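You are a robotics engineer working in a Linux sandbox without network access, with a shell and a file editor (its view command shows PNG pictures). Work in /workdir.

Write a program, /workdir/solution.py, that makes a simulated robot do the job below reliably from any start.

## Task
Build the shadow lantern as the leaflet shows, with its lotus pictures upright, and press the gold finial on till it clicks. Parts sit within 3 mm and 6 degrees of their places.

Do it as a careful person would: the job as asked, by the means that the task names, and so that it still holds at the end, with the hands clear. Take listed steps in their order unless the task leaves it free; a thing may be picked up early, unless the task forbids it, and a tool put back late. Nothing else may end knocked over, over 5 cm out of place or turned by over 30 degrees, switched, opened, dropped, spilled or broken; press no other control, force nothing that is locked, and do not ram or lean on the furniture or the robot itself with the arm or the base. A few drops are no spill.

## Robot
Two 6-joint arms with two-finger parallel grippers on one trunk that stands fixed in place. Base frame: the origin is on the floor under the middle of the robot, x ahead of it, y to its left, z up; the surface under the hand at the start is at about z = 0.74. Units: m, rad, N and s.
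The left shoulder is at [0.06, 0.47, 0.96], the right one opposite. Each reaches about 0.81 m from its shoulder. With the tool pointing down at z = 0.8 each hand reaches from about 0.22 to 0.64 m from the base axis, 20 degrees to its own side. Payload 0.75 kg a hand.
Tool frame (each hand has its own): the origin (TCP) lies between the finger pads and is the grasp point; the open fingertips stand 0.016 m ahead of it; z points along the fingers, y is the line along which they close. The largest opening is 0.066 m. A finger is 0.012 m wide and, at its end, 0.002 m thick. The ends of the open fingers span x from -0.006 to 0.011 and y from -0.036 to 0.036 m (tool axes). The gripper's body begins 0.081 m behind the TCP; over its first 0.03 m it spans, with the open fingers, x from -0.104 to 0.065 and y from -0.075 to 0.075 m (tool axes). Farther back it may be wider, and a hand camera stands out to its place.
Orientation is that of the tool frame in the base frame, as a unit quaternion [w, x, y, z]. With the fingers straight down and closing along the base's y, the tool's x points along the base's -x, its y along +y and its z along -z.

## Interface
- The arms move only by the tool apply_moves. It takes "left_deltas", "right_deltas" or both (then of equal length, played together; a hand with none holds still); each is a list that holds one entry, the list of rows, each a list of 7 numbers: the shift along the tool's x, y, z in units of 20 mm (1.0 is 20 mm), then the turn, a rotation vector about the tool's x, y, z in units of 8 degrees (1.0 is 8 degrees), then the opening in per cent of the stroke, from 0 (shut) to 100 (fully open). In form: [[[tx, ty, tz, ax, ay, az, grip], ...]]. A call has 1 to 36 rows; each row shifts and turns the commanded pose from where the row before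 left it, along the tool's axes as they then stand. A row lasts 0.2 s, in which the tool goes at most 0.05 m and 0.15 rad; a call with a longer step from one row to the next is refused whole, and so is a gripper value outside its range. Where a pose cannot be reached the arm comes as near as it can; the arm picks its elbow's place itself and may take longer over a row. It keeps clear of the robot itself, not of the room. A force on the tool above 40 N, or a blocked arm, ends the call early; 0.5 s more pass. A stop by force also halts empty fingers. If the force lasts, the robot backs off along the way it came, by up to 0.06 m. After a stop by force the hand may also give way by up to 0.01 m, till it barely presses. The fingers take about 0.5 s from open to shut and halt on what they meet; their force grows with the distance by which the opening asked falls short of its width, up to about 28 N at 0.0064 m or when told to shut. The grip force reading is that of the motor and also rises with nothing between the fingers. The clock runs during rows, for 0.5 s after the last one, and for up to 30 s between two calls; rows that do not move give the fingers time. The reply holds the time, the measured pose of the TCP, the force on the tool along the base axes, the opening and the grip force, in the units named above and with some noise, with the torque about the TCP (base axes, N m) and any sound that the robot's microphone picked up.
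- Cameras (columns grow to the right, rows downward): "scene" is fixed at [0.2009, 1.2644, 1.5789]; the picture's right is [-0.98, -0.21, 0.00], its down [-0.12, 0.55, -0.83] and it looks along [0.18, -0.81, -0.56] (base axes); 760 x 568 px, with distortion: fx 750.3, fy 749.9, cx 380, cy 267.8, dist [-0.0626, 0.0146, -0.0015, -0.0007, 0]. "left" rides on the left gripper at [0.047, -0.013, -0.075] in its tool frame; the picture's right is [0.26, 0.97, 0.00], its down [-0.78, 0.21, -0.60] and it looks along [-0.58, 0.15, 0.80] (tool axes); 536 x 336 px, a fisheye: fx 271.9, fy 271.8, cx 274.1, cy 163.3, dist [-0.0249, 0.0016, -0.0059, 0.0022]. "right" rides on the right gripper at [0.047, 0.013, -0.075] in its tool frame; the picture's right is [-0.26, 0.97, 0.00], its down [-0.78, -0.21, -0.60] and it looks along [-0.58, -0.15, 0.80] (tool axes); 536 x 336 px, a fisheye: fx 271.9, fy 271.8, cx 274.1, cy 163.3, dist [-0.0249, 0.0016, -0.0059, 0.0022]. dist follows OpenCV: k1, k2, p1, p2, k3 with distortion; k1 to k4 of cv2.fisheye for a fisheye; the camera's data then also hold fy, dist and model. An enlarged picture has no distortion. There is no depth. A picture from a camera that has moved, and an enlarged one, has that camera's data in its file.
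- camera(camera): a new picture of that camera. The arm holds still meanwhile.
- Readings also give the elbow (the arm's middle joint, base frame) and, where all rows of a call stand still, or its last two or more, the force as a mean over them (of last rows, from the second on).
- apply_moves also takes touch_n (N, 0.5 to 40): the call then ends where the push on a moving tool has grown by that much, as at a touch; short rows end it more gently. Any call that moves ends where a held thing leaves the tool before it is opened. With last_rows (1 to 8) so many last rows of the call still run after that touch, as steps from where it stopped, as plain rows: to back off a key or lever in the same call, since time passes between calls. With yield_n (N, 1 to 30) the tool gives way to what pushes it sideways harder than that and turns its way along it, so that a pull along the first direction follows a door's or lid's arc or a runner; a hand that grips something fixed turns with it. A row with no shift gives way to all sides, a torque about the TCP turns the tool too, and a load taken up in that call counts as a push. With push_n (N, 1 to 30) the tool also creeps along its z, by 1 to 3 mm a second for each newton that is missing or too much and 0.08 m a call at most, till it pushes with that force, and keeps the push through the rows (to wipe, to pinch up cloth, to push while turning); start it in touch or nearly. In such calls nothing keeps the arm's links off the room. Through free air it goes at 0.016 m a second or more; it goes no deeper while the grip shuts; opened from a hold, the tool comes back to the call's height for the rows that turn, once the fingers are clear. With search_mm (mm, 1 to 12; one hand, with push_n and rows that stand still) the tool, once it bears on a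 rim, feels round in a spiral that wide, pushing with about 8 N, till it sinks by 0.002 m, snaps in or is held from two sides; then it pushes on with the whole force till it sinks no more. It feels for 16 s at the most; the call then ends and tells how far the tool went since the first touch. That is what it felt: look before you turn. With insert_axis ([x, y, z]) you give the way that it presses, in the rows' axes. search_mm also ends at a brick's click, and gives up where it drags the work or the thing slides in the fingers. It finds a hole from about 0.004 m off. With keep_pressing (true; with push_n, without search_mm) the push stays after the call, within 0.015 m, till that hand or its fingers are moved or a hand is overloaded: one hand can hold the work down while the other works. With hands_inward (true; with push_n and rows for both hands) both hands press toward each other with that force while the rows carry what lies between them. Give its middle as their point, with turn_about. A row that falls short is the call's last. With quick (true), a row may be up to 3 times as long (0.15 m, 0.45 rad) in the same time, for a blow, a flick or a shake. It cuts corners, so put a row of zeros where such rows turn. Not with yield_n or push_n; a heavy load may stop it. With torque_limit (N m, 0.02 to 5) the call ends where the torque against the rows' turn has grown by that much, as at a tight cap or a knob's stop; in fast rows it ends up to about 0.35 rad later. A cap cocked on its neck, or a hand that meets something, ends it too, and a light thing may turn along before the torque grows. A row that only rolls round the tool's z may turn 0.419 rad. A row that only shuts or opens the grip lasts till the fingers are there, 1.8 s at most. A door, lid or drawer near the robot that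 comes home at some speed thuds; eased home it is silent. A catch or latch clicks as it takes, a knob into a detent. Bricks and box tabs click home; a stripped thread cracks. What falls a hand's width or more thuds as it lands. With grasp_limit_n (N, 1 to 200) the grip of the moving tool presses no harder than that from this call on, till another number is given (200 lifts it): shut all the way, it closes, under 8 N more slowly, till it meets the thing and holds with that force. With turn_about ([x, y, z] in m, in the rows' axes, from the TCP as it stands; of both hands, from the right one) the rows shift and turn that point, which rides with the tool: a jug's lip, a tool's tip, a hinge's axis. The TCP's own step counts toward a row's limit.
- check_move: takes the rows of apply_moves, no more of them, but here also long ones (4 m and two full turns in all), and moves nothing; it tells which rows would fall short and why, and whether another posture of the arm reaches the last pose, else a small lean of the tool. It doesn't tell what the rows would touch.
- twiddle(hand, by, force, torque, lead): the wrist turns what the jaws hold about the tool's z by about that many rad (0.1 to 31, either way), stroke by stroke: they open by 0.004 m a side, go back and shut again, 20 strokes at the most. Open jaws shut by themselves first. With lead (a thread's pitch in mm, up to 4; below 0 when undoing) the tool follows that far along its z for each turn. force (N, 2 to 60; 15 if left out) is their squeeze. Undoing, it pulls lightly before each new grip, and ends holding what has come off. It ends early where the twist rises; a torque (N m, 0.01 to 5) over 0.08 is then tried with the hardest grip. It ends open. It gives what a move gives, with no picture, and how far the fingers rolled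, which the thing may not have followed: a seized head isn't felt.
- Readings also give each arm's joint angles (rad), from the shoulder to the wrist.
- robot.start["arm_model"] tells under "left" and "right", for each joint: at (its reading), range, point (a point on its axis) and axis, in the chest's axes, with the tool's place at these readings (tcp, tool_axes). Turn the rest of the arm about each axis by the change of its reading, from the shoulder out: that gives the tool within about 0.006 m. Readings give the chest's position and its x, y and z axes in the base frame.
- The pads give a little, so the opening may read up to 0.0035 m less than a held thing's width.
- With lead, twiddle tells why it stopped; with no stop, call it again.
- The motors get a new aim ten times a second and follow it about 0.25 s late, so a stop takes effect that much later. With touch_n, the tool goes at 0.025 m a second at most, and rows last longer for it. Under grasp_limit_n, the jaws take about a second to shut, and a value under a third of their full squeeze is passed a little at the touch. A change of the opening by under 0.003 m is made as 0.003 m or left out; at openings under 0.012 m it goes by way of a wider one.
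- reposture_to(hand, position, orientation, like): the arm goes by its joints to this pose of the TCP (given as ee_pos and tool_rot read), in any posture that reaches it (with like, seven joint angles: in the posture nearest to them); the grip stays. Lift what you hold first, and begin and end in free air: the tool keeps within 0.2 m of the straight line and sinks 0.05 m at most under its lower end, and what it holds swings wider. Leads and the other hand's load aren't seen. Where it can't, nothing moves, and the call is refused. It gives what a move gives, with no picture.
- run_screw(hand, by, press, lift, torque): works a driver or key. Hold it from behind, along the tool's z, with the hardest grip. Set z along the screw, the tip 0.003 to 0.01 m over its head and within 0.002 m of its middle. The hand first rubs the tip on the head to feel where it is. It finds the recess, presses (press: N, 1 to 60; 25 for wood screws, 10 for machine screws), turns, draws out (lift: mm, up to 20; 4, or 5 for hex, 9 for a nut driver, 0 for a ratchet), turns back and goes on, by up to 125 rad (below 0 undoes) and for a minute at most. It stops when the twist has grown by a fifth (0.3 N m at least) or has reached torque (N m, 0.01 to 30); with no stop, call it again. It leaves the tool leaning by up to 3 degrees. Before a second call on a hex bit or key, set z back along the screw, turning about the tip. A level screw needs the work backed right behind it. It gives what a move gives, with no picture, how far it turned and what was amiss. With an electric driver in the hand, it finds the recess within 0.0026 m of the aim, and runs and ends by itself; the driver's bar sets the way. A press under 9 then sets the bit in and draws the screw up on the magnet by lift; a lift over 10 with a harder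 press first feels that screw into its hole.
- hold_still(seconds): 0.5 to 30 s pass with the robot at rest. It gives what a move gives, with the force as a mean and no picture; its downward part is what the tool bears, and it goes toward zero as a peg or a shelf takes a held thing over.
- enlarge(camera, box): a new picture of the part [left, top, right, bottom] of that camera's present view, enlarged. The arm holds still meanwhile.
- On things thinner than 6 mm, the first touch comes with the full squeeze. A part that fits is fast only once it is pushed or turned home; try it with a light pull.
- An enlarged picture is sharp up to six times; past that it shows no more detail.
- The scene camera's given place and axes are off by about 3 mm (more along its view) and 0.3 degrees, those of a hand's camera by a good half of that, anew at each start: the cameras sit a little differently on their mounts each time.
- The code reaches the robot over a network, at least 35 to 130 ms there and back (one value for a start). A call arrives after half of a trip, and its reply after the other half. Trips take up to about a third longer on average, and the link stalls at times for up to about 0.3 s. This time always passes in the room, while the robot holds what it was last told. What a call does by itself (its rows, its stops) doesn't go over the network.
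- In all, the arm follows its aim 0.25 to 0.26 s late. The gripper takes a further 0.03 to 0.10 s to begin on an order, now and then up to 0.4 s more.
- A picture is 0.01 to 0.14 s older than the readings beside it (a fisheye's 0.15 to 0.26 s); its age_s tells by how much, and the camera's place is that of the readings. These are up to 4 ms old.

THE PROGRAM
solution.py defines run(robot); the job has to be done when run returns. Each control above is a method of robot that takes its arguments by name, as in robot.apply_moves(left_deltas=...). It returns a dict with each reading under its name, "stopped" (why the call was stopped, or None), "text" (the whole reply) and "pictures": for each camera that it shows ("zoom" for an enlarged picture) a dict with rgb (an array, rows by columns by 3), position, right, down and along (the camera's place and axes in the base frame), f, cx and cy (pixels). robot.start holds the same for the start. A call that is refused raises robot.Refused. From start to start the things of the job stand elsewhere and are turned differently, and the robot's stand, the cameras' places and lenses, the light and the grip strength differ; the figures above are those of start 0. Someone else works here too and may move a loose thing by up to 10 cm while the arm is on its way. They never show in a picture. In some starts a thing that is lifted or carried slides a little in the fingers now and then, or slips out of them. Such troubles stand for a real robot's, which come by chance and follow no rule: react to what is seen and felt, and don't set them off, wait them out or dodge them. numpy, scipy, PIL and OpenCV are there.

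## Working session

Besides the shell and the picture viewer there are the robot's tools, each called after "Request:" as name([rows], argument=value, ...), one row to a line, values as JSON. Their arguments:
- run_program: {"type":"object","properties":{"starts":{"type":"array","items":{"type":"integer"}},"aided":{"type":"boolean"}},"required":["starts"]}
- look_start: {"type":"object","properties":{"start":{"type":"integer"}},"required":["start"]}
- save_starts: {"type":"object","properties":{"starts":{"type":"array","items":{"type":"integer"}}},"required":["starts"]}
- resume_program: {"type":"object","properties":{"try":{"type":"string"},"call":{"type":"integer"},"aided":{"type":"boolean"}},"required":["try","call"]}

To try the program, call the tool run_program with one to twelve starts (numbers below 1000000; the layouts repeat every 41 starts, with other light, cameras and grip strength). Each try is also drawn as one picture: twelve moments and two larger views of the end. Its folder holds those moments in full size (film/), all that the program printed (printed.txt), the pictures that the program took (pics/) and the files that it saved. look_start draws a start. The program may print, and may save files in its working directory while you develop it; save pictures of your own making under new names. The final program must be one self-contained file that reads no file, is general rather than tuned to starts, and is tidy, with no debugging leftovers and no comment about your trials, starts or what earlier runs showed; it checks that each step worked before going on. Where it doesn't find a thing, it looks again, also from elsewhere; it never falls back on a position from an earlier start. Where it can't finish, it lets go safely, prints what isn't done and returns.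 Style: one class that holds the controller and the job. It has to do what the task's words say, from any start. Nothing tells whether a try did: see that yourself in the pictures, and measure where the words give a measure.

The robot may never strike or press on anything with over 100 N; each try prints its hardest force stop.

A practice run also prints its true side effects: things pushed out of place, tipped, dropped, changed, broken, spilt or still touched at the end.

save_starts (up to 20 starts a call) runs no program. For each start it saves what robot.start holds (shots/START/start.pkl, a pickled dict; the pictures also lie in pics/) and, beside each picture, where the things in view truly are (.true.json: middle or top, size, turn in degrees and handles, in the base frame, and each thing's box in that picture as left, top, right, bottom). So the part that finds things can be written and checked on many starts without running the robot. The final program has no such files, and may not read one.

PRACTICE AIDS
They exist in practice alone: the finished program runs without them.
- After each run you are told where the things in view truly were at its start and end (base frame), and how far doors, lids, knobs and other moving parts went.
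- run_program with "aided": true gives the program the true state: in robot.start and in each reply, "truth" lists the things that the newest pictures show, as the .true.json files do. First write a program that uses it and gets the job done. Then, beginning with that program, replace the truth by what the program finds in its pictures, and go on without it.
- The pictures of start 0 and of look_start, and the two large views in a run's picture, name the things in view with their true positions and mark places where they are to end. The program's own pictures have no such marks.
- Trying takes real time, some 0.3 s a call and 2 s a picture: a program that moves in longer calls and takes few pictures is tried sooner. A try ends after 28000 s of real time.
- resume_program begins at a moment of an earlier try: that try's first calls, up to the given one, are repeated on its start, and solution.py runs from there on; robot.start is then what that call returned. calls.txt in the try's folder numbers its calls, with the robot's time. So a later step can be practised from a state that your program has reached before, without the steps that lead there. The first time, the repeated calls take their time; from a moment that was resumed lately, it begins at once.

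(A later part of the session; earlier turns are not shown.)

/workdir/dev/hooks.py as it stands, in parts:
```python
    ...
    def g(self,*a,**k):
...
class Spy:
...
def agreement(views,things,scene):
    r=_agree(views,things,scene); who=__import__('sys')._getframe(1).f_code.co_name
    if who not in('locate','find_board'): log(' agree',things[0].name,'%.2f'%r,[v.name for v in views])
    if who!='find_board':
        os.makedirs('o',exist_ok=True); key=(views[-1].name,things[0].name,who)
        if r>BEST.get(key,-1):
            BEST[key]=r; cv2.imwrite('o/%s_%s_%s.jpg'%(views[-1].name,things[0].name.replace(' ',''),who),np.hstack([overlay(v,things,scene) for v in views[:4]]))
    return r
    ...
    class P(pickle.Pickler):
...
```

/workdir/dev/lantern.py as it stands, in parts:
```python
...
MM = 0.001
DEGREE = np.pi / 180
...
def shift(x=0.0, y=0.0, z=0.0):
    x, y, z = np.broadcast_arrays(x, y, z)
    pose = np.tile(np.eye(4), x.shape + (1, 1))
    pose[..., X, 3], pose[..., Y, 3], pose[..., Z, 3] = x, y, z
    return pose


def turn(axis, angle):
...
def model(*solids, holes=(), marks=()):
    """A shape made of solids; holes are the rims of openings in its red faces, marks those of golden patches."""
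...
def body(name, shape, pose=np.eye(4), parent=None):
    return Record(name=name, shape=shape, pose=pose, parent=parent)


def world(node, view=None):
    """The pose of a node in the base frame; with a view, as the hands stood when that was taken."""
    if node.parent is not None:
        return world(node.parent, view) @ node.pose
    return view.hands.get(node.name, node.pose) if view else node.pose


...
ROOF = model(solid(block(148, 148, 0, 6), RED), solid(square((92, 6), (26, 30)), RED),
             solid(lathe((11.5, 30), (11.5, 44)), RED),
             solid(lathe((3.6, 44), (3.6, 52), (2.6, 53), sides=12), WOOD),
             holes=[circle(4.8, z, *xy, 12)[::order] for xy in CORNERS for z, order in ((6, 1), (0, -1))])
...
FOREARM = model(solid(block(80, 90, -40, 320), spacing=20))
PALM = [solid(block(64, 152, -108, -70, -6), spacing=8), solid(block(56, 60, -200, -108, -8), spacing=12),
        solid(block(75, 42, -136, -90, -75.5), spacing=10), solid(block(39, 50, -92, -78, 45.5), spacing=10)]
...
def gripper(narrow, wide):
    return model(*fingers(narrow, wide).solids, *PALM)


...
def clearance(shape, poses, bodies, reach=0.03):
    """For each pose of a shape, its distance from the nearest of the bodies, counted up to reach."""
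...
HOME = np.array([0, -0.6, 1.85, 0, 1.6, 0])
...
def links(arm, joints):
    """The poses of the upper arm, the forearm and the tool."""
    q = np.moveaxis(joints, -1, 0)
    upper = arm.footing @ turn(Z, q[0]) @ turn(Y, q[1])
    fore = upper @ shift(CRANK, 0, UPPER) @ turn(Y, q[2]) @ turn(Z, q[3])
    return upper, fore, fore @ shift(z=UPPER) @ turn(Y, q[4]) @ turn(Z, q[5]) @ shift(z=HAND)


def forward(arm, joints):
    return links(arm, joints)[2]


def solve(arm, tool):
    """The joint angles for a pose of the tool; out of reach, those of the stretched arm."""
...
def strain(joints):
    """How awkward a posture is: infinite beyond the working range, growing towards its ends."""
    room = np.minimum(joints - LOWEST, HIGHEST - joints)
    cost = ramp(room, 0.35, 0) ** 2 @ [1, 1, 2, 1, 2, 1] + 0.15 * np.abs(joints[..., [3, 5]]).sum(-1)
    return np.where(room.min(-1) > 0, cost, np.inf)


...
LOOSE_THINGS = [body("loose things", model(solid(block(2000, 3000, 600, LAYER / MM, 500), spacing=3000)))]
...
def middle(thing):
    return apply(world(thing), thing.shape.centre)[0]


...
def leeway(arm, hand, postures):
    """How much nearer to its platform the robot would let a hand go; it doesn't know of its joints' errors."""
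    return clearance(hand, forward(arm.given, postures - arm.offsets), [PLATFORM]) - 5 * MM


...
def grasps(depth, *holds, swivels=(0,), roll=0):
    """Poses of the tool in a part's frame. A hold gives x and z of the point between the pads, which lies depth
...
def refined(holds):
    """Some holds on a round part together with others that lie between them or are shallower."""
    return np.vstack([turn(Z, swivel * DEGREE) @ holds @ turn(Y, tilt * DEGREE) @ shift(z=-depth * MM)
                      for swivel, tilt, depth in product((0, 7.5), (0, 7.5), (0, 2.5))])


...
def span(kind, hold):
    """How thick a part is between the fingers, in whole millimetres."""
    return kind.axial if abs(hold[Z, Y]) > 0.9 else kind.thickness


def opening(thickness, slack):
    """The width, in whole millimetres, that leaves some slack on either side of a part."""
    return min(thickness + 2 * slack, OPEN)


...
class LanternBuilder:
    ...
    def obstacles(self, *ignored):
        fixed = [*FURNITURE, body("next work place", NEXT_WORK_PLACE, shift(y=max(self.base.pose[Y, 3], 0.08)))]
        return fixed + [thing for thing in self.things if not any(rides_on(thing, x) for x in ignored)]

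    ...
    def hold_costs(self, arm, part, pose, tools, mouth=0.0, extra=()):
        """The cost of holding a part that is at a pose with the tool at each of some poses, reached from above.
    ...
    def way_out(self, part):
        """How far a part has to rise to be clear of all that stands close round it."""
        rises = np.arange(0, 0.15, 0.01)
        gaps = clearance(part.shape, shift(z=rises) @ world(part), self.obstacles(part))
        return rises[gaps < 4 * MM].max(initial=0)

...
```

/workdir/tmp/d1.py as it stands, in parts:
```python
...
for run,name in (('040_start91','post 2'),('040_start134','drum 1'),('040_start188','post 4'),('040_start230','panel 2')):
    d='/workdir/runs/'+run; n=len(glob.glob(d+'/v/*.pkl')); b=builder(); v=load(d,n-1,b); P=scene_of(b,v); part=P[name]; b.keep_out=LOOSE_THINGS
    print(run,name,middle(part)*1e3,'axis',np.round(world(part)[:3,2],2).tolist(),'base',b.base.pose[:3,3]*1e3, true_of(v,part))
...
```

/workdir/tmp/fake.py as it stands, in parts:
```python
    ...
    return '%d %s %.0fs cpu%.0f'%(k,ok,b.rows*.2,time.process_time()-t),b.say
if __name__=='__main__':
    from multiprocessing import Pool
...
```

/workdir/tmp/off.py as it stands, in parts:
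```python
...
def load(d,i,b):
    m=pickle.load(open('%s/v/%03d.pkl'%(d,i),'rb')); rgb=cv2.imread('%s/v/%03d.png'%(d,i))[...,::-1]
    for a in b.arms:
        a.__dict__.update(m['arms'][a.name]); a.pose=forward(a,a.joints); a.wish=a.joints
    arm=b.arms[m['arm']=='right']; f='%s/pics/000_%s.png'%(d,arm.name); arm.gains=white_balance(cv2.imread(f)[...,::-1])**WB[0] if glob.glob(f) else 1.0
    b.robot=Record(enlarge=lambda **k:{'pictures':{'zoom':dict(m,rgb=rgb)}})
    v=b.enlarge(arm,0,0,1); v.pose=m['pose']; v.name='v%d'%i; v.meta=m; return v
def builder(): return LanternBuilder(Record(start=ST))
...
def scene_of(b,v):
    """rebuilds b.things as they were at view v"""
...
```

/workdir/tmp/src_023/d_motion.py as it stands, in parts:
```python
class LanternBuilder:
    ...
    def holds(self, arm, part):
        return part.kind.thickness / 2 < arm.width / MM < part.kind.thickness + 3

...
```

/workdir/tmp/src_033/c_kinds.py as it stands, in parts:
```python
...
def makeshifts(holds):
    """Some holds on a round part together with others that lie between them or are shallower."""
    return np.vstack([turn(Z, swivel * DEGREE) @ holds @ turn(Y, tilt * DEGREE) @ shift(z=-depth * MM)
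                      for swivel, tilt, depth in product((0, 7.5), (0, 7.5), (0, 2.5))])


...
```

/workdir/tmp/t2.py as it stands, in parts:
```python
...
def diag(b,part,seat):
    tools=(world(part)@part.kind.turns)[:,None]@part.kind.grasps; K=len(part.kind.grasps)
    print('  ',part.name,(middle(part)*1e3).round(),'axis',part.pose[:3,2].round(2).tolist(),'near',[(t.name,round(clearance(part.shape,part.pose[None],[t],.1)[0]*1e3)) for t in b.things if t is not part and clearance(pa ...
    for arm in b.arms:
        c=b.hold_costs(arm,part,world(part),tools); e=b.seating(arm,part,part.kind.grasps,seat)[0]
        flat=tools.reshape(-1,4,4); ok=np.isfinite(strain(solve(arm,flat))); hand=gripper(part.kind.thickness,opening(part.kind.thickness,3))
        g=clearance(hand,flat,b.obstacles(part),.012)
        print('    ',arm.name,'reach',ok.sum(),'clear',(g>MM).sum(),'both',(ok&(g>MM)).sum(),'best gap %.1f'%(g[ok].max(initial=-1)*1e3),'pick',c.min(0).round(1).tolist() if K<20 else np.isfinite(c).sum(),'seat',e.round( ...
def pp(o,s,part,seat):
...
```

```bash
cd /workdir; cat > tmp/tum.sh <<'E'
#!/bin/bash
r=$1; shift
for s in "$@"; do echo "== $s"; grep -E "DROP|examine|  plan |TURNED|PRINT|READY|> hand_over" /workdir/runs/${r}_start$s/log.txt | sed -n '/DROP/,$p' | sed -E 's/^ *[0-9]+ //; s/ +/ /g; s/ cpu.*//; s/list[0-9]+ //; s/-> rec //; s/tool z.*//; s/Trying again, since//; s/mine-true/m-t/; s/ (drum|roof) 1//; s/examine -> /ex /' | cut -c1-130 | awk '{k=$2 $3 $4; gsub(/[0-9.]/,"",k)} !(k==p2||k==p1){print} {p2=p1;p1=k}' | grep -v "slipped out" | awk '/DROP/{if(b!="" && (bad||n>4))printf "%s",b; else if(b!="")print "  (plain)"; b="";n=0;bad=0} {b=b $0 "\n"; if($0~/READY/)done=1; if($0~/PRINT/&&$0!~/ENOUGH/||$0~/TURNED|DOWN|False/)bad=1} END{printf "%s",b}'; done
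E
chmod +x tmp/tum.sh; tmp/tum.sh 053 300 302 305 307 311 315
```

```text
== 300
#113 DROP [349.6 120.7 886.1] tilt 103
#136 ex False [218. 252. 740.] ax[0. 0.] m-t [-660. 1032. 739.] tilt 90
#414 ex True [ 667.7 -101.1 761.2] ax[57.3 0.9] m-t [-182.3 679.3 732.3] tilt 90
#414 PRINT  there is no way to bring the to its place.
#432 ex False [ 667.7 -101.1 761.2] ax[57.3 0.9] m-t [-182.3 679.3 732.3] tilt 90
#439 ! examine IndexError list index out of range
#439 PRINT GAVE UP list index out of range
#444 ex True [410.8 442.6 749.5] ax[-0.1 -0.1] m-t [-5.2 -1.4 0. ] tilt 0
#444 plan roof cost 0.4 left roof 
#475 ex True [401.5 443.2 749.5] ax[-0. 0.2] m-t [-4.5 -0.7 -0. ] tilt 0
#475 plan roof cost 0.4 left roof 
#487 READY 3
#488 DROP [386.7 323.2 859.6] tilt 89
#511 ex True [386. 363. 794.8] ax[-1.1 30.8] DOWN m-t [-5.5 0.2 -0.5] tilt 147
#511 plan roof cost 6.5 left hand 
#522 > hand_over left rec
#538 READY 2
  (plain)
#575 DROP [384.9 426.8 854.1] tilt 88
#598 ex True [383.6 402. 750.1] ax[-0.2 -0.1] m-t [-4.5 -0. 0.6] tilt 0
#598 plan roof cost 0.4 left roof 
#610 READY 0
#610 PRINT ENOUGH
== 302
#113 DROP [ 346.5 -197.6 891. ] tilt 102
#138 ex False [ 514. -140. 750.] ax[0. 0.] m-t [654. 236. 750.] tilt 180
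#431 PRINT GAVE UP not everything was found on the table
#435 ex True [441. 438.7 750. ] ax[-0.1 -0.1] m-t [-0. 3.6 0.5] tilt 0
#435 plan roof cost 0.4 left roof 
#446 READY 3
  (plain)
  (plain)
#520 DROP [463.2 344.2 876.6] tilt 94
#543 ex True [462.9 348.3 757.9] ax[-6.1 0.6] m-t [ 0.1 3.6 -0.7] tilt 6
#543 plan roof cost 0.9 left roof 
#554 READY 0
#554 PRINT ENOUGH
== 305
#115 DROP [353.3 -49.4 857.6] tilt 105
#140 ex False [ 218. -196. 740.] ax[0. 0.] m-t [-244. 260. -1.] tilt 90
#202 ex True [ 488.8 -453.6 768. ] ax[-56.8 -7.5] m-t [-0.9 -1.2 -0.8] tilt 90
#202 plan drum cost 4.5 right drum 
#214 READY 2
#216 DROP [ 365.5 -151.5 868. ] tilt 118
#241 ex False [ 410. -184. 750.] ax[0. 0.] m-t [-34. -24. 0.] tilt 90
#262 ex True [ 463.4 -140.4 778. ] ax[-38.2 -42.7] m-t [ 0.7 -1.3 -0.1] tilt 90
#262 plan drum cost 7.0 right drum 
#273 READY 1
#275 DROP [ 375.5 -244.4 870. ] tilt 109
#300 ex False [ 522. -256. 750.] ax[0. 0.] m-t [ 85. -59. -1.] tilt 90
#304 ex True [ 433.8 -170.2 778.1] ax[ 7.3 -56.8] m-t [ 0.4 -1. -0.6] tilt 90
#304 PRINT  there is no way to bring the to its place.
#418 PRINT GAVE UP the could not be put in its place
#422 ex True [ 433.9 -170.2 778.7] ax[ 7.4 -56.8] m-t [ 0.5 -1. -0.3] tilt 90
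#422 PRINT  there is no way to bring the to its place.
#577 PRINT GAVE UP the could not be put in its place
#582 ex True [404. 391.3 749.5] ax[-0. 0.] m-t [ 3. -0.7 -0. ] tilt 0
#582 plan roof cost 0.1 left roof 
#593 READY 3
  (plain)
  (plain)
#669 DROP [407.1 295.6 873.4] tilt 100
#692 ex True [415.5 240.5 759.9] ax[-2.1 7.7] m-t [ 2.5 -1. 0.1] tilt 8
#692 plan roof cost 0.3 left roof 
#705 READY 0
#705 PRINT ENOUGH
== 307
#112 DROP [ 285.1 -291.4 871.8] tilt 104
#137 ex False [ 434. -232. 750.] ax[0. 0.] m-t [226. 15. -1.] tilt 90
#145 ex True [ 216.3 -217.7 778.8] ax[ 0.2 -57.3] m-t [ 8.5 1.3 -0.1] tilt 90
#145 plan drum cost 7.7 right drum 
#152 PRINT  the right arm was halted: it has not followed its command.
#175 ex True [ 210.3 -216.6 777.7] ax[ 0.3 -57.3] m-t [ 8.4 1.4 -0.3] tilt 90
#175 PRINT  there is no way to bring the to its place.
#304 PRINT GAVE UP the could not be put in its place
#309 ex True [270.9 427. 748.4] ax[0. 6.3] m-t [ 4.9 1.9 -0.3] tilt 6
#309 plan roof cost 0.9 left roof 
#321 READY 3
#322 DROP [306.7 205.1 866. ] tilt 101
#345 ex True [299.2 214.7 794.9] ax[-30.3 -5.6] DOWN m-t [ 6.2 1.1 -0.4] tilt 147
#345 PRINT  there is no way to bring the to its place.
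#465 TURNED
#465 ex True [296.1 214.7 789.7] ax[30.3 5.7] m-t [31.1 6.4 39. ] tilt 147
#465 plan roof cost 0.4 left roof 
#475 PRINT  the left hand missed the.
#475 PRINT GAVE UP the could not be put in its place
== 311
  (plain)
#151 DROP [336.2 -53.4 884.1] tilt 101
#180 ex False [206. 48. 740.] ax[0. 0.] m-t [-784. 11. 739.] tilt 90
#461 PRINT GAVE UP not everything was found on the table
#745 PRINT GAVE UP not everything was found on the table
#749 ex True [377. 446.8 749.9] ax[ 0. -0.] m-t [0. 1.8 0.4] tilt 0
#749 plan roof cost 0.4 left roof 
#761 READY 3
  (plain)
  (plain)
#835 DROP [335.1 369. 884.6] tilt 111
#858 ex True [360.7 331.2 749.5] ax[-0.1 -0. ] m-t [0.7 1.2 0. ] tilt 0
#858 plan roof cost 0.4 left roof 
#873 READY 0
#873 PRINT ENOUGH
== 315
#112 DROP [ 386.9 -186.4 875.6] tilt 106
#137 ex False [ 530. -300. 750.] ax[0. 0.] m-t [ 79. -114. -1.] tilt 90
#141 ex True [ 452.7 -164.4 778.5] ax[-20.7 -53.4] m-t [-8.4 -4.5 -0.5] tilt 90
#141 plan drum cost 5.0 right drum 
#153 READY 2
#155 DROP [ 345.9 -131.4 876.2] tilt 107
#180 TURNED
#180 ex True [412.2 -99.6 768.9] ax[-38.4 42.5] m-t [-7.5 -4.8 -0.2] tilt 90
#180 plan drum cost 4.1 right drum 
#193 READY 1
#194 DROP [ 407.7 -228.5 873.2] tilt 105
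#219 ex False [ 522. -252. 750.] ax[0. 0.] m-t [131. 236. 9.] tilt 90
#275 TURNED
#275 ex True [ 406. -501.8 768.2] ax[-54.9 16.5] m-t [-11.8 -5.7 -0.5] tilt 90
#275 plan drum cost 3.7 right drum 
#286 READY 0
#324 ex True [425.1 422.2 749.8] ax[0.7 5.8] m-t [-2.6 -5.1 0.2] tilt 6
#324 plan roof cost 0.6 left roof 
#335 READY 3
#337 DROP [447.3 291.4 875.5] tilt 92
#360 TURNED
#360 ex True [409.2 293.7 789.7] ax[30.8 0.9] m-t [20.4 -3.9 39. ] tilt 147
#360 plan roof cost 0.3 left roof 
#371 PRINT  the left hand missed the.
#384 ex True [409. 294. 789.9] ax[30.8 0.9] m-t [20.2 -3.6 39.2] tilt 147
#384 plan roof cost 0.9 left roof 
#394 PRINT  the left hand missed the.
#407 ex True [409.2 293.3 790.3] ax[30.8 1. ] m-t [20.4 -4.2 39.6] tilt 147
#407 plan roof cost 1.8 left roof 
#418 PRINT  the left hand missed the.
#431 ex True [408.6 293.8 789.9] ax[30.7 1.1] m-t [19.8 -3.7 39.2] tilt 147
#431 plan roof cost 2.2 left roof 
#441 PRINT  the left hand missed the.
#454 TURNED
#454 ex True [412.5 293.7 794.8] ax[-30.9 -1. ] DOWN m-t [-4.8 -4.7 -0.5] tilt 147
#454 plan roof cost 6.4 left hand 
#466 > hand_over left rec
#483 READY 2
#485 DROP [369.7 192.4 887.8] tilt 92
#510 ex True [395.1 262.8 749.6] ax[-0. 0.1] m-t [-3.9 -4.2 0.1] tilt 0
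#510 plan roof cost 0.6 left roof 
#520 PRINT  the left hand missed the.
#537 ex False [395.9 262.4 749.4] ax[-0.2 0.2] m-t [-24.2 -56.5 -0.1] tilt 0
#548 ex True [416.9 314.7 749.7] ax[-0. 0.] m-t [-3.2 -4.3 0.2] tilt 0
#548 plan roof cost 0.6 left roof 
#561 READY 1
#563 DROP [407.2 386.9 881.4] tilt 91
#586 ex True [447.5 466.5 745.9] ax[0.5 4.6] m-t [-2.3 -4.4 -0.7] tilt 4
#586 plan roof cost 0.7 left roof 
#597 READY 0
#597 PRINT ENOUGH
```

```bash
cd /workdir; sed -i "s/    r=_agree(views,things,scene); who=/    if not views: return _agree(views,things,scene)\n    r=_agree(views,things,scene); who=/" dev/hooks.py; cd tmp; cat > d8.py <<'E'
from off import *
import re
def at_call(run,call,name):
    d='/workdir/runs/'+run; b=builder()
    for i in range(len(glob.glob(d+'/v/*.pkl'))):
        if pickle.load(open('%s/v/%03d.pkl'%(d,i),'rb'))['call']>call: break
    v=load(d,i,b); P=scene_of(b,v); b.keep_out=LOOSE_THINGS
    for a in b.arms: a.joints=a.wish=HOME; a.pose=forward(a,HOME)
    return b,P[name]
def diag(b,part,holds):
    tools=((world(part)@part.kind.turns)[:,None]@holds).reshape(-1,4,4); th=span(part.kind,holds[0]); hand=gripper(th,opening(th,3))
    for arm in b.arms:
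        q=solve(arm,tools); ok=np.isfinite(strain(q)); g=clearance(hand,tools,b.obstacles(part),.012); f=clearance(FOREARM,links(arm,q)[1],b.obstacles(part))-.015; lw=leeway(arm,hand,q)+2*MM
        c=b.hold_costs(arm,part,world(part),tools,b.way_out(part)); both=ok&(g>MM)&(f>MM)&(lw>MM)
        print('   ',arm.name,len(tools),'reach',ok.sum(),'clear',(g>MM).sum(),'both',(ok&(g>MM)).sum(),'+fore',(ok&(g>MM)&(f>MM)).sum(),'+lee',both.sum(),'strain',np.sort(strain(q)[both])[:3].round(1),'final',np.isfinite(c).sum(),'%.1f'%c.min(),'best gap %.1f'%(g[ok].max(initial=-1)*1e3))
if __name__=='__main__':
  for run,call in (('053_start292',501),('053_start295',485),('053_start307',346)):
    b,part=at_call(run,call,'roof 1'); print(run,middle(part)*1e3,world(part)[:3,2].round(2).tolist())
    diag(b,part,part.kind.makeshifts[0])
    sq=grasps(3,(62,3,90,90),roll=90)
    H=np.vstack([shift(y=y*MM)@sq@turn(Y,s*DEGREE) for y,s in product((-62,-45,-22,0,22,45,62),range(-90,91,10))]); H=H[clearance(model(*PALM),H,[body('r',ROOF)])>.005]
    diag(b,part,H)
  for run,call in (('053_start305',305),('053_start307',176)):
    b,part=at_call(run,call,'drum 1'); print(run,middle(part)*1e3,world(part)[:3,2].round(2).tolist())
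    diag(b,part,part.kind.grasps); diag(b,part,part.kind.makeshifts[0]); diag(b,part,refined(grasps(4,(0,42,0,90),(0,28,45,135),(0,14,90,180))))
E
python3 d8.py; ls ../runs/053_start292/o | grep drum | tail -12; grep "locate" ../runs/053_start292/log.txt | awk '$2=="#286"||$2=="#332"' | cut -c1-120;  grep "locate" ../runs/053_start300/log.txt | awk '$2=="#414"' | cut -c1-120
```

```text
053_start292 [277.5 305.4 772.4] [-0.48, -0.24, -0.84]
    left 168 reach 47 clear 9 both 8 +fore 8 +lee 8 strain [0.2 0.4 0.4] final 0 inf best gap 12.0
    right 168 reach 0 clear 9 both 0 +fore 0 +lee 0 strain [] final 0 inf best gap -1000.0
    left 760 reach 199 clear 52 both 34 +fore 34 +lee 34 strain [0.2 0.2 0.2] final 0 inf best gap 12.0
    right 760 reach 5 clear 52 both 4 +fore 4 +lee 4 strain [1.8 1.9 3. ] final 0 inf best gap 12.0
053_start295 [320.5 173.5 763.2] [-0.43, -0.11, -0.9]
    left 168 reach 56 clear 13 both 8 +fore 0 +lee 0 strain [] final 0 inf best gap 10.3
    right 168 reach 30 clear 13 both 7 +fore 1 +lee 0 strain [] final 0 inf best gap 10.3
    left 760 reach 254 clear 54 both 32 +fore 0 +lee 0 strain [] final 0 inf best gap 11.1
    right 760 reach 138 clear 54 both 43 +fore 5 +lee 5 strain [1.1 1.1 1.2] final 0 inf best gap 11.1
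053_start307 [285.2 212.1 772.6] [-0.53, -0.1, -0.84]
    left 168 reach 50 clear 3 both 0 +fore 0 +lee 0 strain [] final 0 inf best gap -0.2
    right 168 reach 26 clear 3 both 1 +fore 1 +lee 1 strain [1.] final 0 inf best gap 9.8
    left 760 reach 230 clear 20 both 5 +fore 0 +lee 0 strain [] final 0 inf best gap 6.6
    right 760 reach 124 clear 20 both 16 +fore 12 +lee 11 strain [0.7 0.7 0.8] final 0 inf best gap 12.0
053_start305 [ 437.4 -198.   778.4] [0.13, -0.99, 0.01]
    left 288 reach 0 clear 0 both 0 +fore 0 +lee 0 strain [] final 0 inf best gap -1000.0
    right 288 reach 150 clear 0 both 0 +fore 0 +lee 0 strain [] final 0 inf best gap -0.1
    left 336 reach 0 clear 0 both 0 +fore 0 +lee 0 strain [] final 0 inf best gap -1000.0
    right 336 reach 59 clear 0 both 0 +fore 0 +lee 0 strain [] final 0 inf best gap -1.1
    left 8064 reach 0 clear 2 both 0 +fore 0 +lee 0 strain [] final 0 inf best gap -1000.0
    right 8064 reach 2754 clear 2 both 2 +fore 2 +lee 2 strain [0.3 1.3] final 1 5.8 best gap 1.1
053_start307 [ 210.4 -244.6  777.7] [0.01, -1.0, 0.0]
    left 288 reach 0 clear 0 both 0 +fore 0 +lee 0 strain [] final 0 inf best gap -1000.0
    right 288 reach 110 clear 0 both 0 +fore 0 +lee 0 strain [] final 0 inf best gap -0.1
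    left 336 reach 8 clear 2 both 0 +fore 0 +lee 0 strain [] final 0 inf best gap -2.4
    right 336 reach 130 clear 2 both 2 +fore 2 +lee 0 strain [] final 0 inf best gap 1.8
    left 8064 reach 75 clear 111 both 0 +fore 0 +lee 0 strain [] final 0 inf best gap -0.2
    right 8064 reach 3018 clear 111 both 111 +fore 111 +lee 4 strain [0.1 0.1 0.2] final 4 5.2 best gap 4.7
v57_drum1_locate.jpg
v59_drum1_locate.jpg
v61_drum1_locate.jpg
v63_drum1_locate.jpg
v65_drum1_locate.jpg
v67_drum1_locate.jpg
v89_drum1_locate.jpg
v91_drum1_locate.jpg
v93_drum1_locate.jpg
v95_drum1_locate.jpg
v97_drum1_locate.jpg
v99_drum1_locate.jpg
  794 #286     locate [v134,v135,v136,v137] [drum 1] -> 0.521  cpu 2.0
  919 #332    locate [v153,v154,v155,v156] [drum 1] -> 0.546  cpu 2.1
 1099 #414     locate [v202,v203,v204,v205] [drum 1] -> 0.506  cpu 2.4
```

```bash
cd /workdir && ls && wc -l src/*.py && cat mk.sh && cat tmp/ed.py && cmp solution.py backup/052/solution.py && echo same
```

```text
__pycache__
backup
dev
mk.sh
pics
runs
shots
solution.py
src
start0
tmp
  348 src/a_geometry.py
  201 src/b_vision.py
  259 src/c_kinds.py
  343 src/d_motion.py
  190 src/e_survey.py
  162 src/f_plan.py
  354 src/g_job.py
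 1857 total
#!/bin/sh
cd /workdir; cat src/*.py > dev/lantern.py; python3 -c "import sys,time; sys.path.insert(0,'dev'); t=time.time(); import lantern; print('ok',round(time.time()-t,2),len(open('dev/lantern.py').readlines()))"
def sub(f,a,b,n=1):
    import glob
    f=glob.glob('/workdir/src/%s_*.py'%f)[0] if len(f)==1 else '/workdir/'+f
    s=open(f).read(); assert s.count(a)==n,(f,a,s.count(a)); open(f,'w').write(s.replace(a,b))
def cut(f,a,b,new):
    import glob
    f=glob.glob('/workdir/src/%s_*.py'%f)[0] if len(f)==1 else '/workdir/'+f
    s=open(f).read(); assert s.count(a)==1,(f,a,s.count(a)); i=s.index(a); j=len(s) if b is None else s.index(b,i+1); open(f,'w').write(s[:i]+new+s[j:])
def add(f,new):
    import glob
    open(glob.glob('/workdir/src/%s_*.py'%f)[0],'a').write(new)
same
```

```bash
cd /workdir && cat src/c_kinds.py && grep -n "yellowness\|turn_over_if_wrong\|sign" src/*.py dev/hooks.py
```

```text
# Helpers for looking.

LOOSE_THINGS = [body("loose things", model(solid(block(2000, 3000, 600, LAYER / MM, 500), spacing=3000)))]
UNSURVEYED = [body("unsurveyed table", model(solid(block(900, 2000, 600, 925, 620), spacing=3000))),
              body("unsurveyed back", model(solid(block(500, 2000, 600, 1020, 830), spacing=3000))),
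              body("unsurveyed side", NEXT_WORK_PLACE, shift(0, 0.19, 0.04))]


def spread(level, height, tilt, yaw):
    """How far a pose may be off: along x and y and along z in millimetres, in tilt and in yaw in degrees."""
    return np.array([level * MM, level * MM, height * MM, tilt * DEGREE, tilt * DEGREE, yaw * DEGREE])


def yawed(pose, first, last, step):
    """A pose turned about the vertical through its origin by a range of angles in degrees."""
    return [nudged(pose, [0, 0, 0, 0, 0, angle * DEGREE]) for angle in np.arange(first, last + step / 2, step)]


def leaning(pose):
    """A pose, and others that lean a little to each side."""
    return [nudged(pose, [0, 0, 0, x * DEGREE, y * DEGREE, 0]) for x, y in ((0, 0), (2, 0), (-2, 0), (0, 2), (0, -2))]


def around(centre, radius):
    """Points that mark out a level square."""
    return centre + radius * np.array([[0, 0, 0], [1, 0, 0], [-1, 0, 0], [0, 1, 0], [0, -1, 0]])


def middle(thing):
    return apply(world(thing), thing.shape.centre)[0]


def outline(thing, margin=0.0):
    """The corners of a box round a thing."""
    ends = zip(thing.shape.low - margin, thing.shape.high + margin)
    return apply(world(thing), np.array(list(product(*ends))))


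def make_arm(name, start):
    picture = start["pictures"][name]
    camera = shift(*picture["position"])
    camera[:3, :3] = Rotation.from_matrix(np.column_stack([picture[k] for k in ("right", "down", "along")])).as_matrix()
    mount = inverse(make_pose(start[name + "_ee_pos"], start[name + "_tool_rot"])) @ camera
    given = Record(footing=shift(0.06, 0.47 if name == "left" else -0.47, 0.96), mount=mount)
    return Record(name=name, given=given, footing=given.footing, mount=mount, offsets=np.zeros(6), parent=None,
                  shoulder=given.footing[:3, 3], lens=picture, gains=white_balance(picture["rgb"]), load=None,
                  span=0, grip=100, rising=np.ones(6, int), lag=np.zeros((2, 6)), reserved=[])


def corrected(arm, errors):
    """An arm's geometry with the errors of its joints' zeros, its camera's mount and its footing."""
    return Record(offsets=errors[:6], mount=nudged(arm.given.mount, errors[6:12]),
                  footing=nudged(arm.given.footing, errors[12:]))


def make_pose(position, quaternion):
    pose = shift(*position)
    pose[:3, :3] = Rotation.from_quat(np.roll(quaternion, -1)).as_matrix()
    return pose


def row_to(arm, tool):
    """The row that takes the arm's command to a pose. It is given in whole steps of 0.1 mm and 0.04 degrees, which
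    the robot adds up without loss, so that the command stays known."""
    units = np.repeat([0.02, 8 * DEGREE], 3)
    row = np.round(200 * difference(inverse(arm.command) @ tool, np.eye(4)) / units) / 200
    arm.command = arm.command @ nudged(np.eye(4), row * units)
    return [*row.tolist(), arm.grip]


def leeway(arm, hand, postures):
    """How much nearer to its platform the robot would let a hand go; it doesn't know of its joints' errors."""
    return clearance(hand, forward(arm.given, postures - arm.offsets), [PLATFORM]) - 5 * MM


def lens_pixels(arm, cameras, points):
    """Where points lie in the hand camera's own fisheye picture."""
    local = apply(inverse(cameras), points)
    radii = length(local[..., :2])[..., None] + 1e-9
    angles = local[..., :2] / radii * np.arctan2(radii, local[..., 2:])
    return arm.lens["f"] * angles + [arm.lens["cx"], arm.lens["cy"]]


def cut_off(arm, cameras, points):
    """Which points lie outside the hand camera's picture or behind its own fingers."""
    pixels, width = lens_pixels(arm, cameras, points), round(arm.width / MM)
    local = apply(arm.mount @ inverse(cameras), points).reshape(-1, 3)
    behind = hidden(arm.mount[:3, 3], local, [body("fingers", fingers(width, width))]).reshape(len(cameras), -1)
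    return behind | (np.abs(pixels - [arm.lens["cx"], arm.lens["cy"]]).max(-1) > 0.95 * arm.lens["cy"])


def in_band(arm, cameras, points):
    """Which points lie in the band of the hand camera's view that the fingers leave free."""
    across, down = np.moveaxis(lens_pixels(arm, cameras, points), -1, 0)
    return (np.abs(across - arm.lens["cx"]) < 0.66 * arm.lens["f"]) & (down > 0) & (down < arm.lens["cy"])


def directions(eyes, points):
    rays = eyes[..., None, :] - points
    return rays / length(rays)[..., None]


def novelty(arm, centre, earlier, cameras, postures):
    """A merit for cameras that look at a point from other sides and postures than earlier ones."""
    if not earlier:
        return 0
    before = (forward(arm, np.array(earlier)) @ arm.mount)[:, :3, 3]
    sides = length(directions(cameras[:, :3, 3], centre) - directions(before, centre)[:, 0])
    return (2 * sides + 0.6 * np.minimum(length(postures[:, None] - np.array(earlier)), 2.5)).min(1)


def showing(views, thing, scene, count=5):
    """The views that show a thing best."""
    points = apply(world(thing), (thing.shape.corners[::3] + thing.shape.centre) / 2)
    ratings = []
    for view in views:
        pixels, depths = project(view, points)
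        seen = in_picture(view, pixels)
        seen[seen] = ~hidden(view.pose[:3, 3], points[seen], [x for x in scene if x is not thing] + view.blockers)
        ratings.append(seen.mean() * view.focal / length(points.mean(0) - view.pose[:3, 3]))
    return [views[k] for k in np.argsort(ratings)[::-1][:count] if ratings[k] > 0]


def yellowness(view, part, pose, scene):
    """How strongly a view speaks for or against a part being at a pose, going by the yellow sign on its top. Only
    the far half of the sign counts, and only if seen at a slant, since the drum's vanes also show through its tube."""
    sign = part.kind.sign
    eye = apply(inverse(pose), view.pose[:3, 3])[0] - sign.mean(0)
    points = apply(pose, sign[sign[:, :2] @ eye[:2] <= 0])
    pixels, steepness = project(view, points)[0], eye[Z] / length(eye)
    others = [thing for thing in scene if thing is not part] + view.blockers
    seen = in_picture(view, pixels) & ~hidden(view.pose[:3, 3], points, others)
    votes = seen * (read(view.colours[WOOD], pixels[None])[0] - 0.35)
    return votes.mean() * ramp(steepness, 0.3, 0.45) * ramp(steepness, 0.98, 0.94)


def turn_over_if_wrong(views, part, scene):
    """Turns the model of a part over if the views show its sign on the other side; tells whether it did."""
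    if part.kind.sign is None:
        return False
    pivot = shift(*part.shape.solids[0].centre)
    over = pivot @ turn(X, np.pi) @ inverse(pivot)
    now, turned = (sum(yellowness(view, part, world(part, view) @ change, scene) for view in views)
                   for change in (np.eye(4), over))
    wrong = turned > now + 0.1 and apply(world(part) @ over, part.shape.corners)[:, Z].min() > TABLE - 0.01
    if wrong:
        part.pose = part.pose @ over
    return wrong


def resting(shape, rotation, x, y, floor):
    """The pose in which a shape, so turned, has its middle over a point and just touches the floor."""
    pose = shift(*(np.array([x, y, 0]) - apply(rotation, shape.centre)[0])) @ rotation
    corners = apply(pose, shape.corners)
    return shift(z=(floor(corners) - corners[:, Z]).max()) @ pose


def stances(tilts, period=360, step=30):
    """Rotations by which a part may lie: tilts of its axis and turns about the vertical, in degrees."""
    return [turn(Z, yaw * DEGREE) @ turn(X, tilt * DEGREE)
            for tilt in tilts for yaw in (range(0, period, step) if tilt % 180 or period < 360 else [0])]


# The kinds of parts and the ways to hold them.

def turns(count):
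    return turn(Z, np.arange(count) * 2 * np.pi / count)


def grasps(depth, *holds, swivels=(0,), roll=0):
    """Poses of the tool in a part's frame. A hold gives x and z of the point between the pads, which lies depth
    ahead of the TCP, and the first and last tilt of the tool; all in millimetres and degrees."""
    return np.array([turn(Z, swivel * DEGREE) @ shift(x * MM, 0, z * MM) @ turn(Y, np.pi + tilt * DEGREE)
                     @ turn(Z, (roll + flip) * DEGREE) @ shift(-3 * MM, 0, -depth * MM)
                     for x, z, first, last in holds for tilt in range(first, last + 1, 15)
                     for swivel in swivels for flip in (0, 180)])


def refined(holds):
    """Some holds on a round part together with others that lie between them or are shallower."""
    return np.vstack([turn(Z, swivel * DEGREE) @ holds @ turn(Y, tilt * DEGREE) @ shift(z=-depth * MM)
                      for swivel, tilt, depth in product((0, 7.5), (0, 7.5), (0, 2.5))])


def brim_grasps():
    """Holds on the brim of the roof, from all sides that leave the palm clear of it."""
    square_on = grasps(3, (62, 3, 90, 90), roll=90)
    holds = np.vstack([shift(y=y * MM) @ square_on @ turn(Y, slant * DEGREE)
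                       for y, slant in product((-45, 0, 45), range(-60, 61, 15))])
    return holds[clearance(model(*PALM), holds, [body("roof", ROOF)]) > 0.01]


def span(kind, hold):
    """How thick a part is between the fingers, in whole millimetres."""
    return kind.axial if abs(hold[Z, Y]) > 0.9 else kind.thickness


def opening(thickness, slack):
    """The width, in whole millimetres, that leaves some slack on either side of a part."""
    return min(thickness + 2 * slack, OPEN)


def clear_of(tools, height):
    """How far the tool has to rise from each pose for its fingers to be above a height."""
    return height - apply(tools, fingers(0, 0).corners)[..., Z].min(-1)


def above(tool, height):
    """The pose at a height above the tool's, on a way that stays in the plane between its fingers."""
    slant = tool[..., Z, Y]
    way = [height * ((axis == Z) - slant * tool[..., axis, Y]) / np.maximum(1 - slant ** 2, 0.1) for axis in (X, Y, Z)]
    return shift(*way) @ tool


def headroom(tools, shape, pose, mouth=0.0):
    """How far above each pose of the tool it is free to travel, both with and without the part at its pose."""
    heights = apply(pose, shape.corners)[:, Z]
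    return np.maximum(clear_of(tools, max(heights.max(), LAYER)), max(LAYER - heights.min(), mouth)) + 0.022


def make_seat(name, parent, x, y, z, yaw, mouth):
    """The place of a part on its parent; mouth is how far above it the two first meet."""
    return Record(name=name, kind=KINDS[name], shape=KINDS[name].shape, parent=parent, mouth=mouth * MM, part=None,
                  ready=True, pose=shift(x * MM, y * MM, z * MM) @ turn(Z, yaw * DEGREE))


def make_kind(shape, thickness, symmetry, holds, cues, rests, **traits):
    """A kind of part. It looks the same after each of so many turns (symmetry), a cue is the colour, height and size
    of a patch that gives it away, and rests are the ways it may lie. Of its traits, makeshifts are holds for tight
    spots, axial is its thickness if gripped along its axis, drops are the heights above its seat at which it may be
    let go, squeeze is the hardest grip that it bears, and the sign is a ring of yellow points on its top."""
    traits = dict(makeshifts=(), axial=0, drops=(0,), squeeze=200, slender=False, sign=None) | traits
    return Record(shape=shape, thickness=thickness, turns=turns(symmetry), grasps=holds, cues=cues, stances=rests,
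                  **traits)


LIGHT_GRASPS = grasps(10, (0, 25, 0, 135))
FINIAL_GRASPS = grasps(10, (0, 19.5, 0, 135))
KINDS = {
    "tea light": make_kind(LIGHT, 30, 24, LIGHT_GRASPS, [(WHITE, 0.025, 0.022)], stances((0, 70, 90)),
                           makeshifts=[refined(LIGHT_GRASPS)], drops=(3, 7, 11)),
    "drum": make_kind(DRUM, 58, 24, grasps(4, (0, 42, 0, 75)), [(GOLD, 0.06, 0.045), (WHITE, 0.04, 0.045)],
                      stances((0, 10, 17, 90)), makeshifts=[grasps(4, (0, 28, 90, 90), (0, 14, 105, 180))],
                      squeeze=6, sign=circle(18.5, 56, sides=48) * MM),
    "post": make_kind(POST, 16, 4, grasps(3, (0, 128, 0, 75), (0, 108, 30, 90), (0, 70, 60, 90)),
                      [(RED, 0.015, 0.014)], stances([90], step=8), slender=True),
    "panel": make_kind(PANEL, 4, 2, grasps(4, *[(x, 114, 0, 60) for x in (-25, 0, 25)], (44, 112, 30, 90),
                                           (47, 70, 60, 90)),
                       [(GOLD, 0.008, 0.08)], stances([90], step=8), drops=(0, 12, 24), slender=True),
    "roof": make_kind(ROOF, 23, 4, grasps(9, (0, 39, 0, 45), swivels=range(0, 90, 15)), [(RED, 0.025, 0.12)],
                      stances([0], 90, 6) + stances((115, 147), step=8), makeshifts=[brim_grasps()], axial=6,
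                      sign=circle(1, 51) * MM),
    "finial": make_kind(FINIAL, 22, 24, FINIAL_GRASPS, [(GOLD, 0.015, 0.016)], stances((0, 90, 110)), axial=34,
                        makeshifts=[refined(FINIAL_GRASPS), refined(grasps(10, (0, 17, 90, 90), roll=90))]),
}
MEETINGS = (shift(*np.array(list(product((0.3, 0.38, 0.46), np.arange(-0.2, 0.3, 0.1), (0.86, 0.94)))).T)[:, None]
            @ turns(24)).reshape(-1, 4, 4)
src/a_geometry.py:273:# Kinematics. Joint angles are signed so that both arms share them; the wrist is always bent the same way.
src/b_vision.py:134:                    sign = int(rides_on(edges.thing, node)) - int(view is node)
src/b_vision.py:135:                    if sign:
src/b_vision.py:138:                        jacobian[:, 6 * k:6 * k + 6] = sign * np.hstack([slopes @ axes, levers @ axes])
src/c_kinds.py:126:def yellowness(view, part, pose, scene):
src/c_kinds.py:127:    """How strongly a view speaks for or against a part being at a pose, going by the yellow sign on its top. Only
src/c_kinds.py:128:    the far half of the sign counts, and only if seen at a slant, since the drum's vanes also show through its tube."""
src/c_kinds.py:129:    sign = part.kind.sign
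src/c_kinds.py:130:    eye = apply(inverse(pose), view.pose[:3, 3])[0] - sign.mean(0)
src/c_kinds.py:131:    points = apply(pose, sign[sign[:, :2] @ eye[:2] <= 0])
src/c_kinds.py:139:def turn_over_if_wrong(views, part, scene):
src/c_kinds.py:140:    """Turns the model of a part over if the views show its sign on the other side; tells whether it did."""
src/c_kinds.py:141:    if part.kind.sign is None:
src/c_kinds.py:145:    now, turned = (sum(yellowness(view, part, world(part, view) @ change, scene) for view in views)
src/c_kinds.py:233:    let go, squeeze is the hardest grip that it bears, and the sign is a ring of yellow points on its top."""
src/c_kinds.py:234:    traits = dict(makeshifts=(), axial=0, drops=(0,), squeeze=200, slender=False, sign=None) | traits
src/c_kinds.py:246:                      squeeze=6, sign=circle(18.5, 56, sides=48) * MM),
src/c_kinds.py:254:                      sign=circle(1, 51) * MM),
src/d_motion.py:183:        back = np.copysign(np.maximum(np.abs(back), 0.6 * FRICTION), back)
src/d_motion.py:337:                if turn_over_if_wrong(views, part, self.things):
src/e_survey.py:91:            side = np.sign(arm.shoulder[Y])
src/g_job.py:129:        if seen and turn_over_if_wrong(views, part, self.things):
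dev/hooks.py:202:_turn=L.turn_over_if_wrong
dev/hooks.py:204:    if part.kind.sign is not None:
dev/hooks.py:206:        log(' sign',part.name,[[round(float(L.yellowness(v,part,world(part,v)@c,scene)),2) for v in views] for c in(np.eye(4),over)],[v.name for v in views])
dev/hooks.py:210:L.turn_over_if_wrong=turn_over
```

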